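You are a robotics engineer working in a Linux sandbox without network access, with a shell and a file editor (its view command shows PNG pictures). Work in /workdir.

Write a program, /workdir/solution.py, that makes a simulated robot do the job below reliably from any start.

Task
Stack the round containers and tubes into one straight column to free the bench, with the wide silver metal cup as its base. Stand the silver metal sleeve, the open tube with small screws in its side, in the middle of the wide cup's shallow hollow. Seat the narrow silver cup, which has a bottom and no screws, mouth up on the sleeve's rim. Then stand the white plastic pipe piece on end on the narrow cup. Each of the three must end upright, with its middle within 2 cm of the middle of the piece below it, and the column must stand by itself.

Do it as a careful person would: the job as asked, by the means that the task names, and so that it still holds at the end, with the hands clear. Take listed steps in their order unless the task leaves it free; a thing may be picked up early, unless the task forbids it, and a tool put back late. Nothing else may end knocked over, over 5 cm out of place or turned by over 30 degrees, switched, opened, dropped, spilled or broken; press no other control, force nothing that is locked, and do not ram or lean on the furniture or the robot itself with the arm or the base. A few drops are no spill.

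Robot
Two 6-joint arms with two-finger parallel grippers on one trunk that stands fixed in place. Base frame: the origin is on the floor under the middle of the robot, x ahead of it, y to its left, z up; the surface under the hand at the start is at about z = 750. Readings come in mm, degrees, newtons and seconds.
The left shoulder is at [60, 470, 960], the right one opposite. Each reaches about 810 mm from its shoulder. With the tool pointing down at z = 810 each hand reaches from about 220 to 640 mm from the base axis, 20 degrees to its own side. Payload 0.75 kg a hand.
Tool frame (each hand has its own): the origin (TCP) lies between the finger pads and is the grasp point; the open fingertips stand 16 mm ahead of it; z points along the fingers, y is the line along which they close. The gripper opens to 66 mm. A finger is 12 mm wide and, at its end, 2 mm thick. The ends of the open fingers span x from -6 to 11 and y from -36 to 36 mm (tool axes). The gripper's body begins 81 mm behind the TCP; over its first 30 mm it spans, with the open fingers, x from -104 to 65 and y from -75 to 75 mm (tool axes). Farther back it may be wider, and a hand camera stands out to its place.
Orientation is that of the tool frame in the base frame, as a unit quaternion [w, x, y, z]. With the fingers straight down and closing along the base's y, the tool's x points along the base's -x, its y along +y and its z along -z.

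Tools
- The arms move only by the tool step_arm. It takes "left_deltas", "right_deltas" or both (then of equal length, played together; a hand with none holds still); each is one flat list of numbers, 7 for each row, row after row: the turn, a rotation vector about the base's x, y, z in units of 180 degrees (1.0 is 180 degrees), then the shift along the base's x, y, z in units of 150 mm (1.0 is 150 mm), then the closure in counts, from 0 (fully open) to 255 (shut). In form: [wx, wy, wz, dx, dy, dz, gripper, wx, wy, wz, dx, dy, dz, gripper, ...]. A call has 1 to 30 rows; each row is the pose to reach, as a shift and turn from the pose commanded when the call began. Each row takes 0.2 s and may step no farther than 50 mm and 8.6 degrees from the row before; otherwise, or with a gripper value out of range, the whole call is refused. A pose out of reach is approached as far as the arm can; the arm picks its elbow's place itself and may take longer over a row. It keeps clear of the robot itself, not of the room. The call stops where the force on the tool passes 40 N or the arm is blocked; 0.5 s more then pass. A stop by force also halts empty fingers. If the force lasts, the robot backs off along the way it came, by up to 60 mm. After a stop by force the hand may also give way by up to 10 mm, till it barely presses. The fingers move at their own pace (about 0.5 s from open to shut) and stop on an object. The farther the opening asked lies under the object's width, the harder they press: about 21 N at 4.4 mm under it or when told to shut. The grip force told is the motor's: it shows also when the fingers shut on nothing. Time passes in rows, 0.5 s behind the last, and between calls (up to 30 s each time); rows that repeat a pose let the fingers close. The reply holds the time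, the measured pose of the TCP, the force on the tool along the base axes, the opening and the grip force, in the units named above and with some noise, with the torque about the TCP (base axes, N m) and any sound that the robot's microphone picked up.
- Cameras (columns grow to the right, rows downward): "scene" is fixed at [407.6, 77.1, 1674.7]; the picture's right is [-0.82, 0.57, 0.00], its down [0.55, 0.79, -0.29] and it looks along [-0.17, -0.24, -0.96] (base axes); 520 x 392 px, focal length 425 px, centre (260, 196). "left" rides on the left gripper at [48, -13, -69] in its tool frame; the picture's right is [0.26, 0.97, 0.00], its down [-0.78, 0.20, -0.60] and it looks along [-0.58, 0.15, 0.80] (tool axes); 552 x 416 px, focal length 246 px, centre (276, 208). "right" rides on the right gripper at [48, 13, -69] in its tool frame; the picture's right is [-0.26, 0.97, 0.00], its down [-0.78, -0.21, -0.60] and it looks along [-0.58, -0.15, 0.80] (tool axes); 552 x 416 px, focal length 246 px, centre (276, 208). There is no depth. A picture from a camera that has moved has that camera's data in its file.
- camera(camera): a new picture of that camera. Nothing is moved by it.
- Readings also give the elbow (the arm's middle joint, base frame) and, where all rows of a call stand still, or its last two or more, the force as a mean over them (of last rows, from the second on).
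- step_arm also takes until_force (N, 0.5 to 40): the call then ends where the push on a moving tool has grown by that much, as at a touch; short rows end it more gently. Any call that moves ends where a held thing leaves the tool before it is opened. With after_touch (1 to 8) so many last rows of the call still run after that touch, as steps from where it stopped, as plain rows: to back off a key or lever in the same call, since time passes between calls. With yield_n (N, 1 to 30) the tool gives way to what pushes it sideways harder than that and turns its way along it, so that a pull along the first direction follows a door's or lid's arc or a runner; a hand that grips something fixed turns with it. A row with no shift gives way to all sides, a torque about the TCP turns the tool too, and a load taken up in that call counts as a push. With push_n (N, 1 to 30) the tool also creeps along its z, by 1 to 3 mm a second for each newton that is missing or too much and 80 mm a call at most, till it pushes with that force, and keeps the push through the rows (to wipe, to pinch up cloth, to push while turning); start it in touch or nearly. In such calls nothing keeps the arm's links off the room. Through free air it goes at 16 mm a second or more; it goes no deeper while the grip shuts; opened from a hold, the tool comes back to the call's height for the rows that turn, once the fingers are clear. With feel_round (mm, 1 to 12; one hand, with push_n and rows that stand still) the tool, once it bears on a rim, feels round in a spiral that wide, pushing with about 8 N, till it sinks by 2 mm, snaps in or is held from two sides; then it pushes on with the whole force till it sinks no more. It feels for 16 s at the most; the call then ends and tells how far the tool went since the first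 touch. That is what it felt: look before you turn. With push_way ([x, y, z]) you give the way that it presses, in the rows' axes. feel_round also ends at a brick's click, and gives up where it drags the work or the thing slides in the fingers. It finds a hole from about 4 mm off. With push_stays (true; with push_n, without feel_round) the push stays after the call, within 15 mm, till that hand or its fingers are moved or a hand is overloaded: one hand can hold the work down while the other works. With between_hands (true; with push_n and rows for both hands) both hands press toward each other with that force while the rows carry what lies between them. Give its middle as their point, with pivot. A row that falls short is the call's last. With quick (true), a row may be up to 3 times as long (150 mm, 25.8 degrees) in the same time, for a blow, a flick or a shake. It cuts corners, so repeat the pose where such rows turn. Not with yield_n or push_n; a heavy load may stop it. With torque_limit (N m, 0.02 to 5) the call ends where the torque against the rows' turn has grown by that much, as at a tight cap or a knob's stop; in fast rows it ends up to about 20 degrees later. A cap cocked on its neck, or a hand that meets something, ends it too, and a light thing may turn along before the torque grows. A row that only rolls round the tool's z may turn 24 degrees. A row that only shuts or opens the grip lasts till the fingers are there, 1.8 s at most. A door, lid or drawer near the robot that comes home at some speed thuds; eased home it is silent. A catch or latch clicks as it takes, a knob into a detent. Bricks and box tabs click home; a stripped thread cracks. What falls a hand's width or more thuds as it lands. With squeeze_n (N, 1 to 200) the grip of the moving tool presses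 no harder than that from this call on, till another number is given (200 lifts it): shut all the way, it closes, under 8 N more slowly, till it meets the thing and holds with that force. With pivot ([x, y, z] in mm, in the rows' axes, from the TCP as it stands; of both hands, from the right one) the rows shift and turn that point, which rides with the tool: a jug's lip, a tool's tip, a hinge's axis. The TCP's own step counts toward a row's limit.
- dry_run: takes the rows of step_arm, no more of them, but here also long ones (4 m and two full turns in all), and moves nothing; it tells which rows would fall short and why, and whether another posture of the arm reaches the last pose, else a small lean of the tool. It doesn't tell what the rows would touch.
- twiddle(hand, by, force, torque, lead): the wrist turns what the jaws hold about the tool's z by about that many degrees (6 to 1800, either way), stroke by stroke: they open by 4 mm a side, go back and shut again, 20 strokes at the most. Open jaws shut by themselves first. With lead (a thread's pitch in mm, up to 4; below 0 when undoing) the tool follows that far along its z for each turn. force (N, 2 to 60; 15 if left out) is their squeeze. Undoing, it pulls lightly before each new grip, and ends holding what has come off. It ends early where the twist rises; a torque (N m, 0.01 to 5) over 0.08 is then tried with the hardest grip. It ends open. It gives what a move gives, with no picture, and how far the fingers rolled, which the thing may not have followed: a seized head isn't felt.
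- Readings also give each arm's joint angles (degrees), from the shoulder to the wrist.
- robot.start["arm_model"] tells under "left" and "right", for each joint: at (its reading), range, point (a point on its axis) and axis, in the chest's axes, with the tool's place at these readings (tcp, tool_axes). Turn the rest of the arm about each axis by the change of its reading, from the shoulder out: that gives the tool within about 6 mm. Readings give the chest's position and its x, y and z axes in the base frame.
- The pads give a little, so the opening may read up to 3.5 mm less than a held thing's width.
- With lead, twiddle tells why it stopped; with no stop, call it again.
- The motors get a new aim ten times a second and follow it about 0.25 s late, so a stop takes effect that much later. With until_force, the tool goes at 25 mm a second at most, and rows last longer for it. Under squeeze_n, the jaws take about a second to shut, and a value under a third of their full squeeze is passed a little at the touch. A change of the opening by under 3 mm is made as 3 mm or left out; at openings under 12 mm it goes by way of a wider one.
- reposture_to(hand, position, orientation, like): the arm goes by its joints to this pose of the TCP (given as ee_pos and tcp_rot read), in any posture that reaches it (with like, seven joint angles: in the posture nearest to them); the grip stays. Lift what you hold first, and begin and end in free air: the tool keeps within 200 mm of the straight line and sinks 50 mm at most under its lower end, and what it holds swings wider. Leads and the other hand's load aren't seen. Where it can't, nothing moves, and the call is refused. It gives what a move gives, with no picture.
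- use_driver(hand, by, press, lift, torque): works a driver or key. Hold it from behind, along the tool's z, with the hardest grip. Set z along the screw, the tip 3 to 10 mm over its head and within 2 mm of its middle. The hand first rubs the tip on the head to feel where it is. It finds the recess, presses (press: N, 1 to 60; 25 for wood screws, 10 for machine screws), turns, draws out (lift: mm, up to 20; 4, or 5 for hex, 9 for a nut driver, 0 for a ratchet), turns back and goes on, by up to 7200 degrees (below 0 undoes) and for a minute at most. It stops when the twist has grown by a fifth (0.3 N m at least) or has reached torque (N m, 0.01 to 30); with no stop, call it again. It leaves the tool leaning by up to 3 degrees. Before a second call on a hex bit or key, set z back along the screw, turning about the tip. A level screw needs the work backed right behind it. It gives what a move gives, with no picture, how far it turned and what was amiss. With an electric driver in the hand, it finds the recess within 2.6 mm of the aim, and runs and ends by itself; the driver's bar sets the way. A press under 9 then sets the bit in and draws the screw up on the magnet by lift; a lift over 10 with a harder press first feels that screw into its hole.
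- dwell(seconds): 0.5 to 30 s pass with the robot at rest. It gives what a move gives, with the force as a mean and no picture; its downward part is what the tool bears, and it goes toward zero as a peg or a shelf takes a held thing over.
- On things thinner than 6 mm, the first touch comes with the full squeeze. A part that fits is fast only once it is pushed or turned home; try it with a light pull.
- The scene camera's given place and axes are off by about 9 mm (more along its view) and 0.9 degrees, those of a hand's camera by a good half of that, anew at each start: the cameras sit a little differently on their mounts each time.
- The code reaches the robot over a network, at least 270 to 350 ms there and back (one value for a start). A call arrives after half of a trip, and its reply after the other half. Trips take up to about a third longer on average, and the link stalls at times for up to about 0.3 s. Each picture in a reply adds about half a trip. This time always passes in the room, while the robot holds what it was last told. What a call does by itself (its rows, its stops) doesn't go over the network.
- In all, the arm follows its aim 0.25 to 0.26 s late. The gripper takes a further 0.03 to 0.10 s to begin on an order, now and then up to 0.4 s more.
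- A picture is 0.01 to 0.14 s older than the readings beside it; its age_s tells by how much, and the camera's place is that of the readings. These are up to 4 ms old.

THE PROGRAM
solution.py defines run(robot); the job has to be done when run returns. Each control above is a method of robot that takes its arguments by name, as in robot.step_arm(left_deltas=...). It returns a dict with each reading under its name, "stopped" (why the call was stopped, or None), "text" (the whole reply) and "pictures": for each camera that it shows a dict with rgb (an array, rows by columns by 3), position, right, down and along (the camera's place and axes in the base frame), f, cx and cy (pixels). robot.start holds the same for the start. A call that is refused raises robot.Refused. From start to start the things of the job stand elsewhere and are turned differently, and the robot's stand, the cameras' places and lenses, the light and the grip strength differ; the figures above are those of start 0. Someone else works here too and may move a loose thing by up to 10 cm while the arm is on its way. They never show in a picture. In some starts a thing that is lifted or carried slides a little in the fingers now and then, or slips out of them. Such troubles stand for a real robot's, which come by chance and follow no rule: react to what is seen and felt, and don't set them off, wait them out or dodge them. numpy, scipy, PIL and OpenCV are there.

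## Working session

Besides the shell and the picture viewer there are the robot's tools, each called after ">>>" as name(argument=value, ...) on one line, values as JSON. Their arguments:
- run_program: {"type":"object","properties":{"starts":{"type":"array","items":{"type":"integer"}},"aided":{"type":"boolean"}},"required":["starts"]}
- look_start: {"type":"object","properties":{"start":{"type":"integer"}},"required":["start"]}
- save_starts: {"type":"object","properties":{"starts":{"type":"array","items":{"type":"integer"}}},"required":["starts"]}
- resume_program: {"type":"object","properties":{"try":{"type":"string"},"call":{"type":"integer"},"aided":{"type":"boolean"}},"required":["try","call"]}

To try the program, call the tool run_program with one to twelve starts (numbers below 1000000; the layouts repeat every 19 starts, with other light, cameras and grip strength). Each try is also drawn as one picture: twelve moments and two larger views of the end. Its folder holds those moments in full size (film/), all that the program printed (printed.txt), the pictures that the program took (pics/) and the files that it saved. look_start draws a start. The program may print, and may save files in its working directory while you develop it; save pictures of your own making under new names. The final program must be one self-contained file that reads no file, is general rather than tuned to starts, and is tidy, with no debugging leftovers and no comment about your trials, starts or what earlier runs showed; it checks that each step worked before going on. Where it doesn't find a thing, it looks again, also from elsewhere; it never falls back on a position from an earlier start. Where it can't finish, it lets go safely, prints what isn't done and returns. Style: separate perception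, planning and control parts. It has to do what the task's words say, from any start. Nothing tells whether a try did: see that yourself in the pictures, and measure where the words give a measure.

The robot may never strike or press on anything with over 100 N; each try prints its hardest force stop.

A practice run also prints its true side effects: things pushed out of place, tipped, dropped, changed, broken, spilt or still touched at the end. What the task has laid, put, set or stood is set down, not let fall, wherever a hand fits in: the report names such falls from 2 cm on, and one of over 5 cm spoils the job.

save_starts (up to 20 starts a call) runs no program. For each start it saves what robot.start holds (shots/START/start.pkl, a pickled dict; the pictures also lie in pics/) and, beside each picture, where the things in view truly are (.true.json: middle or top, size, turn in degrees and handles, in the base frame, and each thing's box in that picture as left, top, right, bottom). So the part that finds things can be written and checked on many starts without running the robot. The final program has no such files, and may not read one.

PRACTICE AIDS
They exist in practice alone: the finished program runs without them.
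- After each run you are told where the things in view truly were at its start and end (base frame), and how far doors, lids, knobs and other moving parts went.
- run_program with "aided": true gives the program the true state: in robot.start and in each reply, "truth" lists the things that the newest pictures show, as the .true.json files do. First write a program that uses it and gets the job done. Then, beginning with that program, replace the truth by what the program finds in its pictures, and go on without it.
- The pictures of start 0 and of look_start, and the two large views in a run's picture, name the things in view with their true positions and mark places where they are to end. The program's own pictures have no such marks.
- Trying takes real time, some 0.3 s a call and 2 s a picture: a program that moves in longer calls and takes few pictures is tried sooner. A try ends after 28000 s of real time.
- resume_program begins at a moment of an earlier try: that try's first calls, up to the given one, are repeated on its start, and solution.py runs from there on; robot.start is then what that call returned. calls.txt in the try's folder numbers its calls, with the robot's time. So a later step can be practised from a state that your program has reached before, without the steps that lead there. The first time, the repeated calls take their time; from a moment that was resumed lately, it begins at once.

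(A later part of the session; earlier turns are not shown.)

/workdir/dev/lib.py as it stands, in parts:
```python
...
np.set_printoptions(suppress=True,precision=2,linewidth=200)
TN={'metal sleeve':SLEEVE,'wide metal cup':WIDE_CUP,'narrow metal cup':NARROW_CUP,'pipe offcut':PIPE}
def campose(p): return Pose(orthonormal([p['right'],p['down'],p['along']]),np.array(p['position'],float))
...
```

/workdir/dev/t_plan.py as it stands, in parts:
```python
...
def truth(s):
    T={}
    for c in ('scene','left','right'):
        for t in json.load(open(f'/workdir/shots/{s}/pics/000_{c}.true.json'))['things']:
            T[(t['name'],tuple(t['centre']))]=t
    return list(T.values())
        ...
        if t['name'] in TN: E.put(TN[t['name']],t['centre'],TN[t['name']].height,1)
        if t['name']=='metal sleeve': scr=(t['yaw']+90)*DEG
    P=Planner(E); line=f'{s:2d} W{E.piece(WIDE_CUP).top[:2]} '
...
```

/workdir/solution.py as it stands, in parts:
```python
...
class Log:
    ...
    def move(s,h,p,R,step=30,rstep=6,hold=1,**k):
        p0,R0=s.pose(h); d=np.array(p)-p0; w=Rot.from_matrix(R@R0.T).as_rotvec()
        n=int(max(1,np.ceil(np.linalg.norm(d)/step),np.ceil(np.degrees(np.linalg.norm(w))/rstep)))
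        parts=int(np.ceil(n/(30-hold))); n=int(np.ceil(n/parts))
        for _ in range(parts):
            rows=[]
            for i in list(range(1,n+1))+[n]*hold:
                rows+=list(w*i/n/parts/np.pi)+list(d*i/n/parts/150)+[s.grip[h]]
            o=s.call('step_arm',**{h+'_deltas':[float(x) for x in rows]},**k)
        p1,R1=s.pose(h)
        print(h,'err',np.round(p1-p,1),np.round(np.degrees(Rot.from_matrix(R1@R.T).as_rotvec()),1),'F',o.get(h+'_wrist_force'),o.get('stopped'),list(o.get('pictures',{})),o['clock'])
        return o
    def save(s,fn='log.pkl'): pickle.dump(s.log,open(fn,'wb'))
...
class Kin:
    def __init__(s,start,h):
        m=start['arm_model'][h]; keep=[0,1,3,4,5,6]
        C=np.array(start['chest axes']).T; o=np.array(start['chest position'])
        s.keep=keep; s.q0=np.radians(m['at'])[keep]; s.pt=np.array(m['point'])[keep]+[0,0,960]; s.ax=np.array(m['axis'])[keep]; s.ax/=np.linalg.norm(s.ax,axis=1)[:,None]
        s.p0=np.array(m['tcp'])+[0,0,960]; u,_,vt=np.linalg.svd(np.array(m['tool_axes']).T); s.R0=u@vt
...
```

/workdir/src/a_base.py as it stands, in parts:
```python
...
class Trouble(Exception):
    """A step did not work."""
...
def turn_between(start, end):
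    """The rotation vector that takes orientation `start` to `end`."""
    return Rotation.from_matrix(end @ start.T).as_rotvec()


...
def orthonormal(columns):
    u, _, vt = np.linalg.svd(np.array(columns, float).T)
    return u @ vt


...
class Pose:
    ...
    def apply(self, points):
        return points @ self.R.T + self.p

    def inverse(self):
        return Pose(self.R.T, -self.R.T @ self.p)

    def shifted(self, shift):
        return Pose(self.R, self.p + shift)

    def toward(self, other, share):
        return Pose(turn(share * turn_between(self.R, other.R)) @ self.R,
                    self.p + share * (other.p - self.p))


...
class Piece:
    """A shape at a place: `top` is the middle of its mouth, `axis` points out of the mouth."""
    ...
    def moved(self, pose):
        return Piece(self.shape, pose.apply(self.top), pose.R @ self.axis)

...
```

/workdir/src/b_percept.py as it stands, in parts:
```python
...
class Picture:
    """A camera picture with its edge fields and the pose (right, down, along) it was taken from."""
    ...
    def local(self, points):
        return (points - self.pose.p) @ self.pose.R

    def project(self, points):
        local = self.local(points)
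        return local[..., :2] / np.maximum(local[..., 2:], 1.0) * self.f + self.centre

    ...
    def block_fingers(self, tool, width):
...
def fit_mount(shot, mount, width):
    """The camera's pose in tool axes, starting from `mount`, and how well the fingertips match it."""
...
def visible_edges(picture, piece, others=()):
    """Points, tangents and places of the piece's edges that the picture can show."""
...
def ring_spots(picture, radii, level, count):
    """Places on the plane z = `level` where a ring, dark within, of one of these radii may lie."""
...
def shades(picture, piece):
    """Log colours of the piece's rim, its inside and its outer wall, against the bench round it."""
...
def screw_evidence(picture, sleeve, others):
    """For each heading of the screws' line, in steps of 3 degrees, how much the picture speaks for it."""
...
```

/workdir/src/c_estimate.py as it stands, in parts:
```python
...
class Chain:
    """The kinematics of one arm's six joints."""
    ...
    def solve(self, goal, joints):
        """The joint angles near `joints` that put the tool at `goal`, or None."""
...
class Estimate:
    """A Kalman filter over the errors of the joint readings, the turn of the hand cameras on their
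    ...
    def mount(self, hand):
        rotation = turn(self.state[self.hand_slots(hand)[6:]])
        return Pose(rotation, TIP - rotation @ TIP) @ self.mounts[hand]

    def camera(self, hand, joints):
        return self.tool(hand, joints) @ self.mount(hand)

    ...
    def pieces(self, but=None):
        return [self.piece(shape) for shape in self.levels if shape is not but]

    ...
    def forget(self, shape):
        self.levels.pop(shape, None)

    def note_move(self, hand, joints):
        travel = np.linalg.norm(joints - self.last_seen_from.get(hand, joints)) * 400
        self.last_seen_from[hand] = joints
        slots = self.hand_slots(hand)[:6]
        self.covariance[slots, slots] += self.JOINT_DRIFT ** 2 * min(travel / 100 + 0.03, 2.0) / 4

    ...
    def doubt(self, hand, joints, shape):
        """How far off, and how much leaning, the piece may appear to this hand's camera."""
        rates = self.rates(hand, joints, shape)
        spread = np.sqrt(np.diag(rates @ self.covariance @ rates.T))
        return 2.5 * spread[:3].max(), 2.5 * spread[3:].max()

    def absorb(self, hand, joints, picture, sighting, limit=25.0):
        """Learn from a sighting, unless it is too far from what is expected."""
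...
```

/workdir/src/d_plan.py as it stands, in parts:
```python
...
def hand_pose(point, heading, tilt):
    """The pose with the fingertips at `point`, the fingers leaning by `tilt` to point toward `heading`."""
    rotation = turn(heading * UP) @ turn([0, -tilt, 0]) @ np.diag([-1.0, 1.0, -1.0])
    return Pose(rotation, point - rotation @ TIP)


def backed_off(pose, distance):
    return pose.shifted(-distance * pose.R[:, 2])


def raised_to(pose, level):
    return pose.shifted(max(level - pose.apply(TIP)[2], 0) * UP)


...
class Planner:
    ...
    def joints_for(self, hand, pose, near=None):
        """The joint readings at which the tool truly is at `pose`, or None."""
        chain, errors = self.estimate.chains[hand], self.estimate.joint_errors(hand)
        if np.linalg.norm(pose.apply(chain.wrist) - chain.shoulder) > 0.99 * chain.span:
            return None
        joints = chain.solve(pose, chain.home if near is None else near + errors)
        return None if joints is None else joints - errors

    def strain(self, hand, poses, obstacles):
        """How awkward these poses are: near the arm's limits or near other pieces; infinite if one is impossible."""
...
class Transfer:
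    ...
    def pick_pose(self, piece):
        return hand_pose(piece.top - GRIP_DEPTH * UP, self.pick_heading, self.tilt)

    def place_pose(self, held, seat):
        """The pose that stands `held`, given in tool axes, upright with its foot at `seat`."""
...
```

```bash
cd /workdir; cat > src/e_arm.py <<'E'
# ======================================================================================
# Control
# ======================================================================================

def read_tool(reply, hand):
    w, x, y, z = reply[f"{hand}_tcp_rot"]
    return Pose(Rotation.from_quat([x, y, z, w]).as_matrix(), np.array(reply[f"{hand}_ee_pos"]))


def read_camera(shot):
    return Pose(orthonormal([shot["right"], shot["down"], shot["along"]]), np.array(shot["position"], float))


class Arm:
    """Moves one hand to true poses.  A joint only starts once its aim leads it by its friction band, so the
    lead of each joint is tracked and is swung over wherever that joint has to turn back."""

    BAND = np.array([0.14, 0.3, 0.42, 0.16, 0.24, 0.21]) * DEG
    SHOULDER_BAND, SHOULDER_SAG = 0.0019 * DEG, 0.0035 * DEG  # for each mm that the wrist reaches out
    STILL = np.array([0.02, 0.025, 0.025, 0.06, 0.06, 0.15]) * DEG

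    def __init__(self, robot, hand, planner):
        self.robot, self.hand, self.planner, self.estimate = robot, hand, planner, planner.estimate
        self.chain = self.estimate.chains[hand]
        self.lead = np.zeros(6)
        self.closure = 0
        self.note(robot.start)
        shot = robot.start["pictures"][hand]
        self.read_mount = read_tool(robot.start, hand).inverse() @ read_camera(shot)

    @property
    def pose(self):
        return self.estimate.tool(self.hand, self.joints)

    def note(self, reply):
        angles = np.radians(reply[f"{self.hand}_joint angles"])[self.chain.moving]
        self.joints = self.refined(read_tool(reply, self.hand), angles)
        self.width = reply[f"{self.hand}_grip_width"]

    def refined(self, tool, angles):
        joints = self.chain.solve(tool, angles)
        return angles if joints is None or np.abs(joints - angles).max() > 3 * DEG else joints

    def picture(self):
        shot = self.robot.camera(camera=self.hand)["pictures"][self.hand]
        self.joints = self.refined(read_camera(shot) @ self.read_mount.inverse(), self.joints)
        self.estimate.note_move(self.hand, self.joints)
        picture = Picture(shot, self.estimate.camera(self.hand, self.joints))
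        picture.block_fingers(self.pose, self.width)
        return picture

    def band_and_sag(self, joints):
        reach = np.linalg.norm((self.chain.tool(joints).apply(self.chain.wrist) - self.chain.shoulder)[:2])
        shoulder = np.eye(6)[1] * reach
        return self.BAND + self.SHOULDER_BAND * shoulder, self.SHOULDER_SAG * shoulder

    def aim(self, joints, lead):
        band, sag = self.band_and_sag(joints)
        return self.chain.tool(joints - sag + lead * band)

    def send(self, start, aims, **options):
        """Run the aims as rows, each given from `start`; tells why the robot stopped, if it did."""
        rows, previous = [], start
        for aim in aims:
            count = int(max(np.linalg.norm(aim.p - previous.p) / 45,
                            np.linalg.norm(turn_between(previous.R, aim.R)) / (8 * DEG))) + 1
            rows += [previous.toward(aim, (index + 1) / count) for index in range(count)]
            previous = aim
        for first in range(0, len(rows), 30):
            deltas = [[*turn_between(start.R, row.R) / np.pi, *(row.p - start.p) / 150] for row in rows[first:first + 30]]
            flat = [value for delta in deltas for value in (*map(float, delta), self.closure)]
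            reply = self.robot.step_arm(**{f"{self.hand}_deltas": flat}, **options)
            self.note(reply)
            if reply["stopped"]:
                return reply["stopped"]
            start = rows[first:first + 30][-1]
        return None

    def go(self, *goals, speed=150.0, swing=1.0):
        """Move along straight lines through the goals.  `swing` is the share of a lead's swing that is made."""
        pose, joints, lead = self.pose, self.joints, self.lead
        first, start, aims, turned = joints, self.aim(joints, lead), [], np.zeros(6)
        for goal in goals:
            length = max(np.linalg.norm(goal.p - pose.p), 250 * np.linalg.norm(turn_between(pose.R, goal.R)))
            count = int(np.ceil(1.4 * length / (0.2 * speed)))
            driven = joints
            for share in np.linspace(0, 1, count + 1)[1:]:
                joints = self.planner.joints_for(self.hand, pose.toward(goal, share * share * (3 - 2 * share)), joints)
                if joints is None:
                    raise Trouble(f"the {self.hand} hand cannot reach that far")
                moves = np.abs(joints - driven) > self.STILL
                turned = np.where(moves, np.sign(joints - driven), turned)
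                lead = np.where(moves, lead + swing * (turned - lead), lead)
                driven = np.where(moves, joints, driven)
                aims.append(self.aim(joints, lead))
            pose = goal
        stopped = self.send(start, aims + aims[-1:])
        if stopped:
            self.lead = np.zeros(6)
            raise Trouble(f"the {self.hand} arm was stopped: {stopped}")
        self.lead = np.clip(lead + (joints - self.joints) / self.band_and_sag(joints)[0], -1, 1)
        followed = (turned != 0) & (np.abs(self.joints - first) > 3 * self.STILL)
        self.lead[followed] = turned[followed]

    def settle(self, goal, sideways=0.6, vertical=1.5, tries=5):
        """Correct the pose until it is within these distances of the goal."""
        for _ in range(tries):
            error = self.pose.apply(TIP) - goal.apply(TIP)
            self.trace(goal)  # DEV
            if np.linalg.norm(error[:2]) < sideways and abs(error[2]) < vertical:
                return True
            self.go(goal, speed=40.0, swing=0.85)
        self.trace(goal)  # DEV
        return False

    def set_fingers(self, closure):
        self.closure = closure
        here = self.pose
        self.send(here, [here] * 3)


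E
cat >> src/b_percept.py <<'E'
def likeness(picture, sighting):
    """How much a fitted piece looks like its kind: by its edges, and by the shades of its rim and inside."""
    rim, inside = shades(picture, sighting.piece)
    bright, dark = np.median(rim.mean(axis=1)), -np.median(inside.mean(axis=1))
    blue = np.median(inside[:, 2] - inside[:, 0])
    if not np.isfinite([bright, dark, blue]).all():
        return sighting.score - 0.2
    white = np.clip((bright - 0.18) / 0.15, -1, 1)
    cup = np.clip((0.8 - dark) / 0.3, -1, 1) / 2 + np.clip((blue - 0.055) / 0.05, -1, 1) / 2
    cue = {PIPE: white, SLEEVE: min(-white, -cup), NARROW_CUP: min(-white, cup), WIDE_CUP: 0.5}
    return sighting.score + 0.12 * cue[sighting.piece.shape]


def identify(picture, bench, slack, lean):
    """The pieces that the picture shows standing on the bench, as a sighting for each shape found."""
    options = []
    for shapes, radii, count in (((WIDE_CUP,), (36, 38, 40, 42), 3), (COLUMN[1:], (20, 22, 24, 26, 28), 7)):
        for spot in ring_spots(picture, radii, bench + 63, count):
            for shape in shapes:
                ray = spot - picture.pose.p
                top = spot + ray * (shape.height - 63) / ray[2]
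                sighting = fit_piece(picture, Piece(shape, top, UP), (), slack, lean)
                if sighting and sighting.seen > 0.55 and sighting.mouth > 0.6 and sighting.score > 0.58:
                    misfit = (sighting.piece.foot[2] - bench) / (slack + 0.02 * np.linalg.norm(ray))
                    options.append((likeness(picture, sighting) - 0.1 * misfit ** 2, sighting))
    found = {}
    for merit, sighting in sorted(options, key=lambda option: -option[0]):
        place = picture.project(sighting.piece.top)
        size = picture.f * sighting.piece.shape.radius / picture.local(sighting.piece.top)[2]
        taken = any(np.linalg.norm(picture.project(other.piece.top) - place) < size for other in found.values())
        if merit > 0.6 and not taken and sighting.piece.shape not in found:
            found[sighting.piece.shape] = sighting
    return found


E
cat > src/f_job.py <<'E'
class Job:
    def __init__(self, robot):
        self.robot = robot
        start = robot.start
        chest = Pose(orthonormal(start["chest axes"]), np.array(start["chest position"]))
        self.estimate = Estimate({hand: Chain(start["arm_model"][hand], chest) for hand in HANDS})
        self.planner = Planner(self.estimate)
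        self.arms = {hand: Arm(robot, hand, self.planner) for hand in HANDS}
        for hand, arm in self.arms.items():
            self.estimate.mounts[hand] = fit_mount(start["pictures"][hand], arm.read_mount, arm.width)[0]
        self.screws = np.zeros(60)

    def side(self, arm):
        return np.sign(arm.chain.shoulder[1])

    def safe_level(self):
        return max([piece.top[2] for piece in self.estimate.pieces()] + [self.estimate.bench + 150]) + 45

    def travel(self, arm, goal, level=None, **options):
        level = self.safe_level() if level is None else level
        arm.go(raised_to(arm.pose, level), raised_to(goal, level), goal, **options)

    def park(self, arm):
        goal = hand_pose(np.array([250, 400 * self.side(arm), self.estimate.bench + 300]), 0, 0)
        if np.linalg.norm(arm.pose.p - goal.p) > 60:
            self.travel(arm, goal, speed=220)

    def survey(self, arm, y):
        point = np.array([300, y, self.estimate.bench + 270])
        self.travel(arm, hand_pose(point, -self.side(arm) * 20 * DEG, 0), speed=220)
        picture = arm.picture()
        for shape, sighting in identify(picture, self.estimate.bench, 25, 5 * DEG).items():
            if self.estimate.piece(shape) is None:
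                self.estimate.put(shape, sighting.piece.top, shape.height, 60)
            self.estimate.absorb(arm.hand, arm.joints, picture, sighting)
        return picture

    def observe(self, arm, picture, shape, hiding=()):
        slack, lean = self.estimate.doubt(arm.hand, arm.joints, shape)
        picture.pose = self.estimate.camera(arm.hand, arm.joints)
        others = self.estimate.pieces(but=shape) + list(hiding)
        sighting = fit_piece(picture, self.estimate.piece(shape), others, max(slack, 4), max(lean, 1.5 * DEG))
        good = sighting is not None and sighting.seen > 0.25 and sighting.mouth > 0.55 and sighting.score > 0.5
        return sighting if good and self.estimate.absorb(arm.hand, arm.joints, picture, sighting) else None

    def look_at(self, arm, shape):
        picture = arm.picture()
        sighting = self.observe(arm, picture, shape)
        if sighting is None:
            raise Trouble(f"the {shape.name} is not where it was")
        if shape is SLEEVE:
            self.screws += screw_evidence(picture, sighting.piece, self.estimate.pieces(but=shape))
        return self.estimate.piece(shape)

    def seat(self, base):
        piece = self.estimate.piece(base)
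        return piece.top - (base.floor if base is WIDE_CUP else 0) * UP

    def see_held(self, arm, picture, held):
        tool = picture.pose @ self.estimate.mount(arm.hand).inverse()
        sighting = fit_piece(picture, held.moved(tool), (), 6, 4 * DEG)
        if sighting is None or sighting.score < 0.5:
            raise Trouble("lost")
        return sighting.piece.moved(tool.inverse())

    def side_view(self, arm, picture, held, over, base):
        best = (-np.inf, None)
        tool = picture.pose @ self.estimate.mount(arm.hand).inverse()
        others = self.estimate.pieces()
        for ahead in (-40, -20, 0, 20):
            for aside in (-80, -60, -40, 40, 60, 80):
                for up in (0, 25):
                    pose = over.shifted(ahead * np.cross(over.R[:, 1], UP) + aside * over.R[:, 1] + up * UP)
                    places = visible_edges(picture, self.estimate.piece(base).moved(tool @ pose.inverse()), [held.moved(tool)])[2]
                    merit = (places == "mouth").sum() + 0.2 * len(places) - 0.25 * np.linalg.norm(pose.p - over.p)
                    if merit > best[0] and self.planner.strain(arm.hand, [pose], others) < np.inf:
                        best = (merit, pose)
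        return best[1]

    def transfer(self, shape, base):
        plan = self.planner.transfer(self.estimate.piece(shape), self.seat(base))
        for round_ in range(3):
            arm = self.arms[plan.hand]
            for other in self.arms.values():
                if other is not arm:
                    self.park(other)
            self.travel(arm, backed_off(plan.pick_pose(self.estimate.piece(shape)), STAND_OFF))
            piece = self.look_at(arm, shape)
            before, plan = plan, self.planner.transfer(piece, self.seat(base), self.screws.argmax() * 3 * DEG if shape is SLEEVE else None)
            print(plan)
            if plan.hand == before.hand and abs(plan.pick_heading - before.pick_heading) < 15 * DEG:
                break
        for gap in (55, 32):
            goal = backed_off(plan.pick_pose(piece), gap)
            arm.go(goal, speed=60)
            arm.settle(goal, 1.5, 3)
            piece = self.look_at(arm, shape)
        goal = plan.pick_pose(piece)
        arm.settle(backed_off(goal, 30))
        arm.go(goal, speed=30)
        arm.settle(goal, 1.2, 2.5, 2)
        held = piece.moved(arm.pose.inverse())
        held = replace(held, top=held.top * [1, 0, 1])
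        arm.set_fingers(255)
        print("width", arm.width)
        self.estimate.forget(shape)
        arm.go(raised_to(arm.pose, plan.level), speed=80)
        picture = arm.picture()
        held = self.see_held(arm, picture, held)

        def over():
            return raised_to(plan.place_pose(held, self.seat(base)), plan.level)

        arm.go(self.side_view(arm, picture, held, over(), base), speed=120)
        picture = arm.picture()
        held = self.see_held(arm, picture, held)
        if self.observe(arm, picture, base, [held.moved(arm.pose)]) is None:
            raise Trouble("base not seen")
        arm.go(over(), speed=60)
        arm.settle(plan.place_pose(held, self.estimate.piece(base).top + 8 * UP), 1.0, 2.0)
        picture = arm.picture()
        held = self.see_held(arm, picture, held)
        self.observe(arm, picture, base, [held.moved(arm.pose)])
        seat = self.seat(base)
        arm.settle(plan.place_pose(held, seat + 7 * UP), 0.5, 1.5)
        for depth in np.arange(0, 50, 3.0):
            arm.go(plan.place_pose(held, seat - depth * UP), speed=15)
            foot = held.moved(arm.pose).foot - seat
            print("down", depth, foot.round(1), arm.force)
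            if foot[2] + depth > 3.5:
                break
        picture = arm.picture()
        held = self.see_held(arm, picture, held)
        placed = held.moved(arm.pose)
        arm.set_fingers(0)
        self.estimate.put(shape, placed.top, placed.top[2] - self.estimate.bench if shape is PIPE else seat[2] + shape.height - self.estimate.bench, 3)
        arm.go(backed_off(arm.pose, 35), speed=40)
        arm.go(backed_off(arm.pose, 40), speed=80)
        self.look_at(arm, shape)

    def stack(self):
        self.park(self.arms["right"])
        self.survey(self.arms["left"], 100)
        self.park(self.arms["left"])
        self.survey(self.arms["right"], -160)
        for base, shape in zip(COLUMN, COLUMN[1:]):
            self.transfer(shape, base)
        for arm in self.arms.values():
            self.park(arm)


def run(robot):
    Job(robot).stack()
E
cat > dev/harness.py <<'E'


# ---------------------------------------------------------------- development harness
import pickle as _pk, traceback as _tb, time as _time
from PIL import Image as _Im
np.set_printoptions(suppress=True, precision=2, linewidth=200)
_TN={'metal sleeve':SLEEVE,'wide metal cup':WIDE_CUP,'narrow metal cup':NARROW_CUP,'pipe offcut':PIPE}
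class _Spy:
    def __init__(s, r): s.r=r; s.start=r.start; s.Refused=r.Refused; s.log=[('start',{},r.start)]; s.n=0; s.truth={}; s.clock=0; s.tr(r.start)
    def tr(s,o):
        for t in o.get('truth') or []:
            if t['name'] in _TN:
                old=s.truth.get(t['name'])
                if old and np.linalg.norm(np.subtract(old['centre'],t['centre']))>1.8 and t['centre'][2]<800 : print('   TRUTH moved',t['name'],old['centre'],t['centre'],t['tilt'])
                s.truth[t['name']]=t
    def __getattr__(s, n):
        def f(**k):
            o=getattr(s.r,n)(**k); s.n+=1; s.log.append((n,k,o)); s.tr(o); s.clock=o.get('clock',s.clock)
            if o.get('stopped'): print('   STOPPED',o['stopped'])
            for l in o['text'].split('\n'):
                if 'sound' in l or 'thud' in l or 'hear' in l: print('   TEXT',l)
            return o
        return f
_spy=None; _npic=[0]; _pics=[]
def _trace(self, goal):
    print(f'   [{_spy.n}] settle {self.hand[0]} err',self.pose.apply(TIP)-goal.apply(TIP),'lead',self.lead)
Arm.trace=_trace
_note=Arm.note
def _note2(self, reply):
    _note(self, reply); self.force=np.array(reply[self.hand+'_wrist_force'])
Arm.note=_note2
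_picture=Arm.picture
def _picture2(self):
    p=_picture(self); p.number=_spy.n; p.fits=[]; _pics.append(p); p.hand=self.hand; p.tool=self.pose; p.width=self.width; p.pose0=p.pose
    return p
Arm.picture=_picture2
_fit=fit_piece
_quiet=[False]
def fit_piece(picture, guess, others=(), slack=6.0, lean=3*DEG):
    s=_fit(picture, guess, others, slack, lean)
    if not _quiet[0]:
        if s is None: print(f'   [{_spy.n}] fit {guess.shape.name}: none')
        else:
            print(f'   [{_spy.n}] fit {guess.shape.name} d={np.linalg.norm(s.piece.top-picture.pose.p):.0f} slack {slack:.1f} top',s.piece.top,'shift',s.piece.top-guess.top,'lean',s.piece.axis[:2]/DEG,f'm{s.mouth:.2f} b{s.body:.2f} seen{s.seen:.2f}')
            if hasattr(picture,'fits'): picture.fits.append((picture.pose,s.piece,list(others)))
    return s
_identify=identify
def identify(picture,*a,**k):
    _quiet[0]=True
    try: f=_identify(picture,*a,**k)
    finally: _quiet[0]=False
    for s in f.values():
        t=[t for n,t in _spy.truth.items() if _TN[n] is s.piece.shape]
        print(f'   [{_spy.n}] identified',s.piece.shape.name,s.piece.top,f'm{s.mouth:.2f} b{s.body:.2f} seen{s.seen:.2f}',('off',s.piece.middle-t[0]['centre']) if t else '')
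        if hasattr(picture,'fits'): picture.fits.append((picture.pose,s.piece,[]))
    return f
_absorb=Estimate.absorb
def _absorb2(self,hand,joints,picture,sighting,*a,**k):
    ok=_absorb(self,hand,joints,picture,sighting,*a,**k)
    print('      absorb',ok,self.last[0][:3],self.last[0][3:]/DEG,'chi2 %.1f'%self.last[1],'->',self.piece(sighting.piece.shape).top)
    return ok
Estimate.absorb=_absorb2
def _save():
    _pk.dump(_spy.log,open('log.pkl','wb'))
    for p in _pics:
        im=np.clip(255*(p.rgb/np.percentile(p.rgb,98))**.8,0,255).astype(np.uint8)
        for pose,piece,others in p.fits:
            p.pose=pose; P,_,pl=visible_edges(p,piece,others)
            for u,k in zip(p.project(P),pl):
                u=np.round(u).astype(int); im[u[1],u[0]]=(255,0,0) if k=='mouth' else (0,255,0)
        cv2.putText(im,f'{p.number} {p.hand}',(4,14),0,.5,(255,255,0))
        _Im.fromarray(im).save(f'ov_{p.number:03d}.png')
    _pk.dump([dict(n=p.number,hand=p.hand,pose=(p.pose0.R,p.pose0.p),tool=(p.tool.R,p.tool.p),width=p.width) for p in _pics],open('views.pkl','wb'))
_run=run
def run(robot):
    global _spy
    _spy=_Spy(robot); t0=_time.process_time()
    try: _run(_spy)
    except Exception: print(_tb.format_exc())
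    finally:
        print('calls',_spy.n,'clock',_spy.clock,'cpu %.0f'%(_time.process_time()-t0)); _save()
E
cat > dev/build.sh <<'E'
#!/bin/bash
# build.sh dev [extra.py] | final
cd /workdir
if [ "$1" = final ]; then cat src/*.py | grep -v '# DEV$' > solution.py; else cat src/*.py $2 dev/harness.py > solution.py; fi
python -m py_compile solution.py && wc -l solution.py
E
chmod +x dev/build.sh; dev/build.sh dev
```

```text
1114 solution.py
```

>>> run_program(starts=[0], aided=true)

```text
start 0: the program ran to its end; ended at 25 s after 11 calls; force stops 0; side effects: none; picture: runs/008_start0/film.png
truly, at the start (base frame, mm): metal sleeve middle [354.0, -311.0, 781.0], turned -118.0 degrees; wide metal cup middle [314.0, -79.0, 783.0], turned -104.0 degrees; narrow metal cup middle [372.0, 149.0, 776.0], turned -161.0 degrees; pipe offcut middle [434.0, -2.0, 787.0], turned -21.0 degrees; rough brush middle [596.0, -369.0, 911.0], turned 60.0 degrees; rough brush middle [594.0, -370.0, 865.0], turned 10.0 degrees; rear set screw middle [385.0, -328.0, 790.0], turned to 0.0 degrees (shut 0.0, open 360.0); trimmed brush middle [586.0, -184.0, 869.0], turned 21.0 degrees; trimmed brush middle [585.0, -185.0, 835.0], turned -16.0 degrees; rough brush middle [592.0, -371.0, 819.0], turned -40.0 degrees; trimmed brush middle [586.0, -187.0, 801.0], turned -53.0 degrees; rough brush middle [589.0, -372.0, 773.0], turned -90.0 degrees; trimmed brush middle [585.0, -188.0, 767.0], turned -90.0 degrees; dark fibre wad middle [785.0, -455.0, 1001.0]; rough brush middle [768.0, -542.0, 1013.0], turned -70.0 degrees; fibre wad middle [663.0, -519.0, 779.0]
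truly, at the end (base frame, mm): metal sleeve middle [421.0, -358.0, 781.0], turned -118.0 degrees; wide metal cup middle [314.0, -79.0, 783.0], turned -104.0 degrees; narrow metal cup middle [372.0, 149.0, 776.0], turned -161.0 degrees; pipe offcut middle [434.0, -2.0, 787.0], turned -21.0 degrees; front set screw middle [389.0, -341.0, 790.0], turned to 0.0 degrees (shut 0.0, open 360.0); rough brush middle [594.0, -370.0, 865.0], turned 10.0 degrees; rough brush middle [592.0, -371.0, 819.0], turned -40.0 degrees; rough brush middle [596.0, -369.0, 911.0], turned 60.0 degrees; rough brush middle [589.0, -372.0, 773.0], turned -90.0 degrees; trimmed brush middle [585.0, -185.0, 835.0], turned -16.0 degrees; trimmed brush middle [586.0, -184.0, 869.0], turned 21.0 degrees; trimmed brush middle [586.0, -187.0, 801.0], turned -53.0 degrees; trimmed brush middle [585.0, -188.0, 767.0], turned -90.0 degrees; fibre wad middle [581.0, -572.0, 755.0]; fibre wad middle [543.0, -613.0, 754.0]; fibre wad middle [663.0, -519.0, 779.0]
truly, parts that move: rear set screw turns from 0 (shut) to 360 (open) degrees: 0 at the start, 0 to 0 on the way, 0 at the end; front set screw turns from 0 (shut) to 360 (open) degrees: 0 at the start, 0 to 0 on the way, 0 at the end
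e [426.25 -11.04 824.  ] m1.11 b0.98 seen0.96 ('off', array([ -8.66, -10.25,  -0.47]))
   [3] identified wide cup [307.01 -89.61 822.58] m0.96 b0.88 seen0.99 ('off', array([ -7.9 , -11.89,   6.62]))
   [3] identified narrow cup [360.73 138.75 798.25] m0.77 b0.74 seen1.00 ('off', array([-11.55, -11.14,  -3.73]))
      absorb True [-0.03 -0.03 -1.28] [-1.86  1.39] chi2 0.9 -> [434.76   1.25 824.9 ]
      absorb True [ 8.59 12.53  2.29] [-0.5   0.26] chi2 0.9 -> [316.4  -75.71 815.91]
      absorb True [10.68 14.77 -0.13] [ 0.1  -0.91] chi2 1.0 -> [370.16 153.13 801.9 ]
   [6] identified pipe piece [451.3  -15.66 814.81] m1.00 b0.79 seen0.93 ('off', array([ 18.72, -15.97,  -9.6 ]))
   [6] identified sleeve [ 363.35 -326.7   818.06] m0.98 b0.55 seen1.00 ('off', array([ 11.14, -16.87,   6.14]))
   [6] identified wide cup [326.29 -95.47 814.13] m0.85 b0.52 seen1.00 ('off', array([ 12.92, -16.63,  -1.86]))
      absorb True [ 17.58 -18.23 -10.98] [-3.54 -2.17] chi2 2.6 -> [436.03   5.13 824.86]
      absorb True [-17.16  21.71   1.07] [ 1.15 -1.28] chi2 4.7 -> [ 343.79 -307.49  811.77]
      absorb True [-5.36  0.97  7.28] [2.79 1.42] chi2 16.7 -> [310.18 -77.21 815.82]
   [8] fit sleeve d=151 slack 12.7 top [ 352.68 -305.63  812.17] shift [4.18 3.85 0.35] lean [-0.21 -0.02] m0.98 b0.76 seen1.00
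      absorb True [4.19 3.87 0.35] [ 0.02 -0.22] chi2 2.3 -> [ 355.08 -308.03  811.19]
Transfer(hand='right', tilt=np.float64(0.17453292519943295), pick_heading=np.float64(0.15351910697787113), place_heading=np.float64(0.8245476340485814), level=np.float64(877.1945219365142))
   TRUTH moved metal sleeve [354.0, -311.0, 781.0] [421.0, -358.0, 781.0] 0
   [9] settle r err [0.83 1.44 0.25] lead [ 1.  1. -1. -1. -1.  1.]
   [10] settle r err [-0.74  0.02 -0.81] lead [-1.  1. -1.  1.  1.  1.]
   [11] fit sleeve d=124 slack 4.0 top [ 357.8  -312.17  810.14] shift [ 2.72 -4.14 -1.06] lean [-0.68 -0.2 ] m0.05 b0.03 seen1.00
Traceback (most recent call last):
  File "solution.py", line 1111, in run
    try: _run(_spy)
         ~~~~^^^^^^
  File "solution.py", line 1033, in run
    Job(robot).stack()
    ~~~~~~~~~~~~~~~~^^
  File "solution.py", line 1027, in stack
    self.transfer(shape, base)
    ~~~~~~~~~~~~~^^^^^^^^^^^^^
  File "solution.py", line 977, in transfer
    piece = self.look_at(arm, shape)
  File "solution.py", line 930, in look_at
    raise Trouble(f"the {shape.name} is not where it was")
<run_path>.Trouble: the sleeve is not where it was

calls 11 clock 24.7 cpu 6
```

```bash
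cd /workdir; python - <<'E'
p='/workdir/src/b_percept.py'
s=open(p).read()
i=s.index('def identify(')
s=s[:i]+'''def identify(picture, levels, slack, lean):
    """A sighting for each of the shapes that the picture shows upright with its top at the level given for it."""
    options = []
    for shape, level in levels.items():
        for spot in ring_spots(picture, shape.bore * np.array([0.93, 1.0, 1.07]), level, 5):
            sighting = fit_piece(picture, Piece(shape, spot, UP), (), slack, lean)
            if sighting and sighting.seen > 0.55 and sighting.mouth > 0.6 and sighting.score > 0.58:
                misfit = (sighting.piece.top[2] - level) / (slack + 0.02 * np.linalg.norm(spot - picture.pose.p))
                options.append((likeness(picture, sighting) - 0.1 * misfit ** 2, sighting))
    found = {}
    for merit, sighting in sorted(options, key=lambda option: -option[0]):
        place = picture.project(sighting.piece.top)
        size = picture.f * sighting.piece.shape.radius / picture.local(sighting.piece.top)[2]
        taken = any(np.linalg.norm(picture.project(other.piece.top) - place) < size for other in found.values())
        if merit > 0.6 and not taken and sighting.piece.shape not in found:
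            found[sighting.piece.shape] = sighting
    return found


'''
open(p,'w').write(s)
p='/workdir/src/f_job.py'
s=open(p).read()
s=s.replace("identify(picture, self.estimate.bench, 25, 5 * DEG)","identify(picture, {s: self.estimate.bench + s.height for s in COLUMN}, 25, 5 * DEG)")
s=s.replace('''        if sighting is None:
            raise Trouble(f"the {shape.name} is not where it was")
''','''        if sighting is None:
            self.travel(arm, backed_off(arm.pose, 80))
            picture = arm.picture()
            sighting = identify(picture, {s: self.estimate.bench + s.height for s in COLUMN}, 8, 2 * DEG).get(shape)
            self.screws[:] = 0
            if sighting:
                self.estimate.put(shape, sighting.piece.top, shape.height, 10)
                self.estimate.absorb(arm.hand, arm.joints, picture, sighting)
            raise Trouble(f"the {shape.name} is not where it was")
''')
s=s.replace('''            self.transfer(shape, base)
''','''            try:
                self.transfer(shape, base)
            except Trouble as t:
                print(t)
                if any(a.closure for a in self.arms.values()) or self.estimate.levels[shape] > 80: raise
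                self.transfer(shape, base)
''')
open(p,'w').write(s)
E
dev/build.sh dev
```

```text
1123 solution.py
```

>>> run_program(starts=[0], aided=true)

```text
start 0: the program ran to its end; ended at 105 s after 57 calls; force stops 0; side effects: none; picture: runs/009_start0/film.png
truly, at the start (base frame, mm): metal sleeve middle [354.0, -311.0, 781.0], turned -118.0 degrees; wide metal cup middle [314.0, -79.0, 783.0], turned -104.0 degrees; narrow metal cup middle [372.0, 149.0, 776.0], turned -161.0 degrees; pipe offcut middle [434.0, -2.0, 787.0], turned -21.0 degrees; rough brush middle [596.0, -369.0, 911.0], turned 60.0 degrees; rough brush middle [594.0, -370.0, 865.0], turned 10.0 degrees; rear set screw middle [385.0, -328.0, 790.0], turned to 0.0 degrees (shut 0.0, open 360.0); trimmed brush middle [586.0, -184.0, 869.0], turned 21.0 degrees; trimmed brush middle [585.0, -185.0, 835.0], turned -16.0 degrees; rough brush middle [592.0, -371.0, 819.0], turned -40.0 degrees; trimmed brush middle [586.0, -187.0, 801.0], turned -53.0 degrees; rough brush middle [589.0, -372.0, 773.0], turned -90.0 degrees; trimmed brush middle [585.0, -188.0, 767.0], turned -90.0 degrees; dark fibre wad middle [785.0, -455.0, 1001.0]; rough brush middle [768.0, -542.0, 1013.0], turned -70.0 degrees; fibre wad middle [663.0, -519.0, 779.0]
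truly, at the end (base frame, mm): metal sleeve middle [314.0, -78.0, 817.0], turned -84.0 degrees; wide metal cup middle [314.0, -79.0, 783.0], turned -104.0 degrees; narrow metal cup middle [366.0, 152.0, 776.0], turned -161.0 degrees; pipe offcut middle [434.0, -2.0, 787.0], turned -21.0 degrees; small spanner middle [650.0, 268.0, 752.0], turned -89.0 degrees; cardboard sheet middle [520.0, 423.0, 752.0], turned -90.0 degrees; rough brush middle [596.0, -369.0, 911.0], turned 60.0 degrees; rough brush middle [594.0, -370.0, 865.0], turned 10.0 degrees; trimmed brush middle [586.0, -184.0, 869.0], turned 21.0 degrees; foam box lid middle [764.0, 87.0, 851.0], turned -92.0 degrees; trimmed brush middle [585.0, -185.0, 835.0], turned -16.0 degrees; trimmed brush middle [586.0, -187.0, 801.0], turned -53.0 degrees; foam box middle [764.0, 87.0, 797.0], turned -92.0 degrees; trimmed brush middle [585.0, -188.0, 767.0], turned -90.0 degrees; rough brush middle [592.0, -371.0, 819.0], turned -40.0 degrees; packing strip middle [699.0, -121.0, 758.0], turned -90.0 degrees
truly, parts that move: rear set screw turns from 0 (shut) to 360 (open) degrees: 0 at the start, 0 to 0 on the way, 0 at the end; front set screw turns from 0 (shut) to 360 (open) degrees: 0 at the start, 0 to 0 on the way, 0 at the end
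up d=145 slack 5.5 top [371.45 154.7  802.32] shift [ 1.84  2.31 -0.22] lean [0.08 0.38] m0.88 b0.80 seen1.00
      absorb True [ 1.83  2.31 -0.23] [-0.37  0.09] chi2 2.7 -> [369.05 153.18 802.57]
Transfer(hand='left', tilt=np.float64(0.2617993877991494), pick_heading=np.float64(-0.6237343000056234), place_heading=np.float64(-0.9640419565514959), level=np.float64(894.5651119478813))
   [47] settle l err [ 1.27  0.17 -0.7 ] lead [-1.  1. -1. -1. -1.  1.]
   [48] fit narrow cup d=113 slack 4.0 top [369.11 153.08 802.6 ] shift [ 0.06 -0.1   0.03] lean [0.06 0.27] m0.95 b0.82 seen1.00
      absorb True [ 0.06 -0.1   0.04] [-0.27  0.06] chi2 0.3 -> [369.56 153.03 802.49]
   [49] settle l err [ 0.83 -1.21  1.94] lead [-1.  1. -1.  1. -1. -1.]
   [50] fit narrow cup d=95 slack 4.0 top [369.6  153.42 802.36] shift [ 0.04  0.39 -0.13] lean [-0.02  0.24] m0.93 b0.83 seen1.00
      absorb True [ 0.04  0.39 -0.13] [-0.24 -0.02] chi2 1.2 -> [369.55 153.12 802.54]
   [50] settle l err [ 0.56 -0.76  3.69] lead [-1.  1. -1.  1. -1. -1.]
   [51] settle l err [ 0.43 -1.13 -0.1 ] lead [-1.  1.  1.  1. -1. -1.]
   [52] settle l err [-1.31 -0.01 -1.34] lead [-1.   -0.79  1.    1.   -0.42 -1.  ]
   [53] settle l err [ 0.41 -0.26  0.14] lead [-1.   -1.   -1.   -1.    1.    0.62]
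   [54] settle l err [-0.88  1.19  0.41] lead [-1.  1. -1. -1. -1.  1.]
   [55] settle l err [0.78 0.46 0.06] lead [ 1.    1.   -1.   -1.    0.68 -1.  ]
width 60.5
   TRUTH moved narrow metal cup [373.0, 149.0, 776.0] [366.0, 152.0, 776.0] 0
   STOPPED stopped in row 7 (left hand): the held thing left the tool; the commanded pose is now the measured one
the left arm was stopped: stopped in row 7 (left hand): the held thing left the tool; the commanded pose is now the measured one
Traceback (most recent call last):
  File "solution.py", line 1120, in run
    try: _run(_spy)
         ~~~~^^^^^^
  File "solution.py", line 1042, in run
    Job(robot).stack()
    ~~~~~~~~~~~~~~~~^^
  File "solution.py", line 1032, in stack
    self.transfer(shape, base)
    ~~~~~~~~~~~~~^^^^^^^^^^^^^
  File "solution.py", line 991, in transfer
    arm.go(raised_to(arm.pose, plan.level), speed=80)
    ~~~~~~^^^^^^^^^^^^^^^^^^^^^^^^^^^^^^^^^^^^^^^^^^^
  File "solution.py", line 856, in go
    raise Trouble(f"the {self.hand} arm was stopped: {stopped}")
<run_path>.Trouble: the left arm was stopped: stopped in row 7 (left hand): the held thing left the tool; the commanded pose is now the measured one

calls 57 clock 104.8 cpu 11
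```

```bash
cd /workdir; cat runs/009_start0/printed.txt | cut -c1-190
```

```text
   [3] identified pipe piece [426.25 -11.04 823.99] m1.11 b0.98 seen0.96 ('off', array([ -8.66, -10.26,  -0.48]))
   [3] identified wide cup [307.01 -89.61 822.58] m0.96 b0.88 seen0.99 ('off', array([ -7.91, -11.89,   6.62]))
   [3] identified narrow cup [360.43 138.57 798.79] m0.82 b0.72 seen1.00 ('off', array([-11.76, -11.21,  -3.2 ]))
      absorb True [-0.03 -0.03 -1.3 ] [-1.87  1.39] chi2 0.9 -> [434.77   1.33 824.9 ]
      absorb True [ 8.59 12.6   2.29] [-0.49  0.26] chi2 0.9 -> [316.41 -75.7  815.91]
      absorb True [10.68 14.76  0.41] [ 0.34 -1.12] chi2 1.5 -> [369.84 152.53 801.91]
   [6] identified pipe piece [451.54 -16.22 814.86] m0.99 b0.79 seen0.96 ('off', array([ 18.96, -16.47,  -9.54]))
   [6] identified sleeve [ 363.59 -326.91  818.23] m0.98 b0.56 seen1.00 ('off', array([ 11.34, -17.11,   6.31]))
   [6] identified wide cup [327.58 -93.66 809.94] m0.70 b0.63 seen1.00 ('off', array([ 15.19, -16.  ,  -5.99]))
      absorb True [ 18.05 -18.42 -10.92] [-3.44 -2.16] chi2 2.5 -> [435.69   4.49 824.85]
      absorb True [-17.07  21.42   1.59] [ 1.02 -1.21] chi2 4.4 -> [ 344.36 -307.62  811.78]
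      absorb True [-4.42  3.44  3.03] [ 0.74 -0.32] chi2 2.7 -> [309.32 -75.89 815.95]
   [8] fit sleeve d=149 slack 12.6 top [ 352.11 -306.55  813.43] shift [4.81 3.28 1.48] lean [-0.16 -0.38] m0.98 b0.74 seen1.00
      absorb True [4.83 3.29 1.48] [ 0.38 -0.16] chi2 2.5 -> [ 353.47 -309.34  811.9 ]
Transfer(hand='right', tilt=np.float64(0.17453292519943295), pick_heading=np.float64(0.15240549433376943), place_heading=np.float64(0.8281156673699905), level=np.float64(877.90366306845))
   TRUTH moved metal sleeve [354.0, -311.0, 781.0] [403.0, -334.0, 781.0] 0
   [9] settle r err [-0.48  0.33 -0.19] lead [ 1.  1. -1. -1. -1.  1.]
   [10] fit sleeve d=121 slack 4.0 top [ 354.93 -312.39  813.83] shift [ 1.46 -3.06  1.92] lean [-0.83 -0.17] m0.10 b0.10 seen1.00
   [12] identified sleeve [ 402.1  -331.94  811.85] m0.99 b0.59 seen1.00 ('off', array([-0.86,  1.98, -0.15]))
      absorb True [-0.   -0.   -0.05] [-0.15 -0.07] chi2 0.1 -> [ 401.93 -331.98  811.88]
the sleeve is not where it was
   [14] fit sleeve d=150 slack 4.0 top [ 402.01 -331.4   813.12] shift [0.08 0.59 1.24] lean [-0.28 -0.27] m0.93 b0.76 seen1.00
      absorb True [0.08 0.59 1.24] [ 0.28 -0.28] chi2 1.2 -> [ 403.05 -331.37  812.14]
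Transfer(hand='right', tilt=np.float64(0.17453292519943295), pick_heading=np.float64(0.03547366101630234), place_heading=np.float64(0.8273729954867375), level=np.float64(878.1357841252837))
   [16] fit sleeve d=148 slack 4.0 top [ 403.35 -331.53  812.33] shift [ 0.3  -0.16  0.2 ] lean [-0.   -0.06] m0.94 b0.73 seen1.00
      absorb True [ 0.3  -0.16  0.2 ] [ 0.06 -0.  ] chi2 0.2 -> [ 403.16 -331.28  812.09]
Transfer(hand='right', tilt=np.float64(0.17453292519943295), pick_heading=np.float64(0.21012348258268773), place_heading=np.float64(0.827294145687226), level=np.float64(878.0932218669876))
   [17] settle r err [ 1.72  0.51 -1.07] lead [-1.  1.  1.  1. -1. -1.]
   [18] settle r err [ 0.52  0.24 -2.25] lead [ 1.   -1.    1.   -1.    0.11  1.  ]
   [19] fit sleeve d=120 slack 4.0 top [ 403.15 -331.35  812.18] shift [-0.01 -0.07  0.09] lean [-0.08  0.01] m0.89 b0.75 seen1.00
      absorb True [-0.01 -0.07  0.09] [-0.01 -0.08] chi2 0.1 -> [ 403.16 -331.29  812.11]
   [20] settle r err [ 0.18 -0.29 -0.82] lead [ 1.  1.  1. -1. -1.  1.]
   [21] fit sleeve d=101 slack 4.0 top [ 403.58 -331.45  812.06] shift [ 0.41 -0.16 -0.05] lean [-0.08  0.13] m0.90 b0.77 seen1.00
      absorb True [ 0.41 -0.16 -0.05] [-0.13 -0.08] chi2 0.8 -> [ 403.28 -331.16  811.9 ]
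   [21] settle r err [-0.88 -0.28  1.64] lead [ 1.  1.  1. -1. -1.  1.]
   [22] settle r err [-0.22 -0.13 -0.73] lead [-1.  1. -1.  1. -1. -1.]
   [23] settle r err [-0.27  0.41  1.09] lead [-1.  1. -1. -1. -1. -1.]
width 54.7
   [26] fit sleeve d=76 slack 6.0 top [ 402.3  -331.84  896.64] shift [ 0.15  0.07 -0.45] lean [-0.3  -0.05] m0.86 b0.46 seen0.86
   [28] fit sleeve d=76 slack 6.0 top [267.3   -9.35 901.46] shift [ 0.11  0.24 -0.04] lean [0.09 0.58] m0.71 b0.72 seen0.86
   [28] fit wide cup d=168 slack 5.9 top [313.19 -78.89 813.27] shift [ 1.05 -2.5  -2.64] lean [0.18 0.84] m0.72 b0.78 seen1.00
      absorb True [ 1.07 -2.49 -2.64] [-0.84  0.18] chi2 5.9 -> [312.48 -76.36 816.59]
   [29] settle r err [ 1.6   1.78 11.61] lead [-1. -1.  1.  1. -1. -1.]
   [30] settle r err [ 0.45 -0.21  2.33] lead [-0.08  1.    1.   -0.13 -1.   -0.23]
   [31] settle r err [ 0.11 -0.72 -1.57] lead [ 1.   1.   0.1 -1.  -1.  -1. ]
   [32] fit sleeve d=76 slack 6.0 top [311.37 -77.92 885.68] shift [-0.02 -0.14  0.09] lean [ 0.34 -0.45] m0.86 b0.81 seen0.86
   [32] fit wide cup d=133 slack 4.0 top [312.93 -76.34 815.61] shift [ 0.45  0.01 -0.98] lean [-0.09  0.43] m0.69 b0.79 seen0.56
      absorb True [ 0.45  0.01 -0.98] [-0.43 -0.09] chi2 1.1 -> [312.42 -76.37 816.6 ]
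   [32] settle r err [-1.53 -1.33 27.61] lead [ 1.   1.   0.1 -1.  -1.  -1. ]
   [33] settle r err [-0.5  -2.   -1.64] lead [ 1.  1.  1. -1. -1.  1.]
   [34] settle r err [-0.35  0.29 -0.88] lead [ 1. -1. -1.  1. -1. -1.]
down 0.0 [-0.4 -0.7 -2.5] [1.6 3.2 5. ]
down 3.0 [ 0.2 -2.  -4.1] [-2.7 -6.7  5.2]
down 6.0 [ 0.8  0.9 -4. ] [1.6 1.2 9.1]
down 9.0 [ 1.6  1.9 -4.3] [ 1.5  1.3 13.8]
   [39] fit sleeve d=76 slack 6.0 top [312.39 -75.32 848.18] shift [0.07 0.21 0.23] lean [-0.23 -0.01] m0.88 b0.85 seen0.86
   [43] fit sleeve d=137 slack 11.3 top [311.16 -75.24 848.09] shift [-1.23  0.08 -3.51] lean [ 0.12 -0.03] m0.96 b0.90 seen1.00
      absorb True [-1.23  0.09 -3.51] [0.03 0.12] chi2 8.3 -> [311.86 -75.22 851.54]
   [46] fit narrow cup d=145 slack 5.5 top [371.45 154.7  802.32] shift [ 1.84  2.31 -0.22] lean [0.08 0.38] m0.88 b0.80 seen1.00
      absorb True [ 1.83  2.31 -0.23] [-0.37  0.09] chi2 2.7 -> [369.05 153.18 802.57]
Transfer(hand='left', tilt=np.float64(0.2617993877991494), pick_heading=np.float64(-0.6237343000056234), place_heading=np.float64(-0.9640419565514959), level=np.float64(894.5651119478813))
   [47] settle l err [ 1.27  0.17 -0.7 ] lead [-1.  1. -1. -1. -1.  1.]
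   [48] fit narrow cup d=113 slack 4.0 top [369.11 153.08 802.6 ] shift [ 0.06 -0.1   0.03] lean [0.06 0.27] m0.95 b0.82 seen1.00
      absorb True [ 0.06 -0.1   0.04] [-0.27  0.06] chi2 0.3 -> [369.56 153.03 802.49]
   [49] settle l err [ 0.83 -1.21  1.94] lead [-1.  1. -1.  1. -1. -1.]
   [50] fit narrow cup d=95 slack 4.0 top [369.6  153.42 802.36] shift [ 0.04  0.39 -0.13] lean [-0.02  0.24] m0.93 b0.83 seen1.00
      absorb True [ 0.04  0.39 -0.13] [-0.24 -0.02] chi2 1.2 -> [369.55 153.12 802.54]
   [50] settle l err [ 0.56 -0.76  3.69] lead [-1.  1. -1.  1. -1. -1.]
   [51] settle l err [ 0.43 -1.13 -0.1 ] lead [-1.  1.  1.  1. -1. -1.]
   [52] settle l err [-1.31 -0.01 -1.34] lead [-1.   -0.79  1.    1.   -0.42 -1.  ]
   [53] settle l err [ 0.41 -0.26  0.14] lead [-1.   -1.   -1.   -1.    1.    0.62]
   [54] settle l err [-0.88  1.19  0.41] lead [-1.  1. -1. -1. -1.  1.]
   [55] settle l err [0.78 0.46 0.06] lead [ 1.    1.   -1.   -1.    0.68 -1.  ]
width 60.5
   TRUTH moved narrow metal cup [373.0, 149.0, 776.0] [366.0, 152.0, 776.0] 0
   STOPPED stopped in row 7 (left hand): the held thing left the tool; the commanded pose is now the measured one
the left arm was stopped: stopped in row 7 (left hand): the held thing left the tool; the commanded pose is now the measured one
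Traceback (most recent call last):
  File "solution.py", line 1120, in run
    try: _run(_spy)
         ~~~~^^^^^^
  File "solution.py", line 1042, in run
    Job(robot).stack()
    ~~~~~~~~~~~~~~~~^^
  File "solution.py", line 1032, in stack
    self.transfer(shape, base)
    ~~~~~~~~~~~~~^^^^^^^^^^^^^
  File "solution.py", line 991, in transfer
    arm.go(raised_to(arm.pose, plan.level), speed=80)
    ~~~~~~^^^^^^^^^^^^^^^^^^^^^^^^^^^^^^^^^^^^^^^^^^^
  File "solution.py", line 856, in go
    raise Trouble(f"the {self.hand} arm was stopped: {stopped}")
<run_path>.Trouble: the left arm was stopped: stopped in row 7 (left hand): the held thing left the tool; the commanded pose is now the measured one

calls 57 clock 104.8 cpu 11
```

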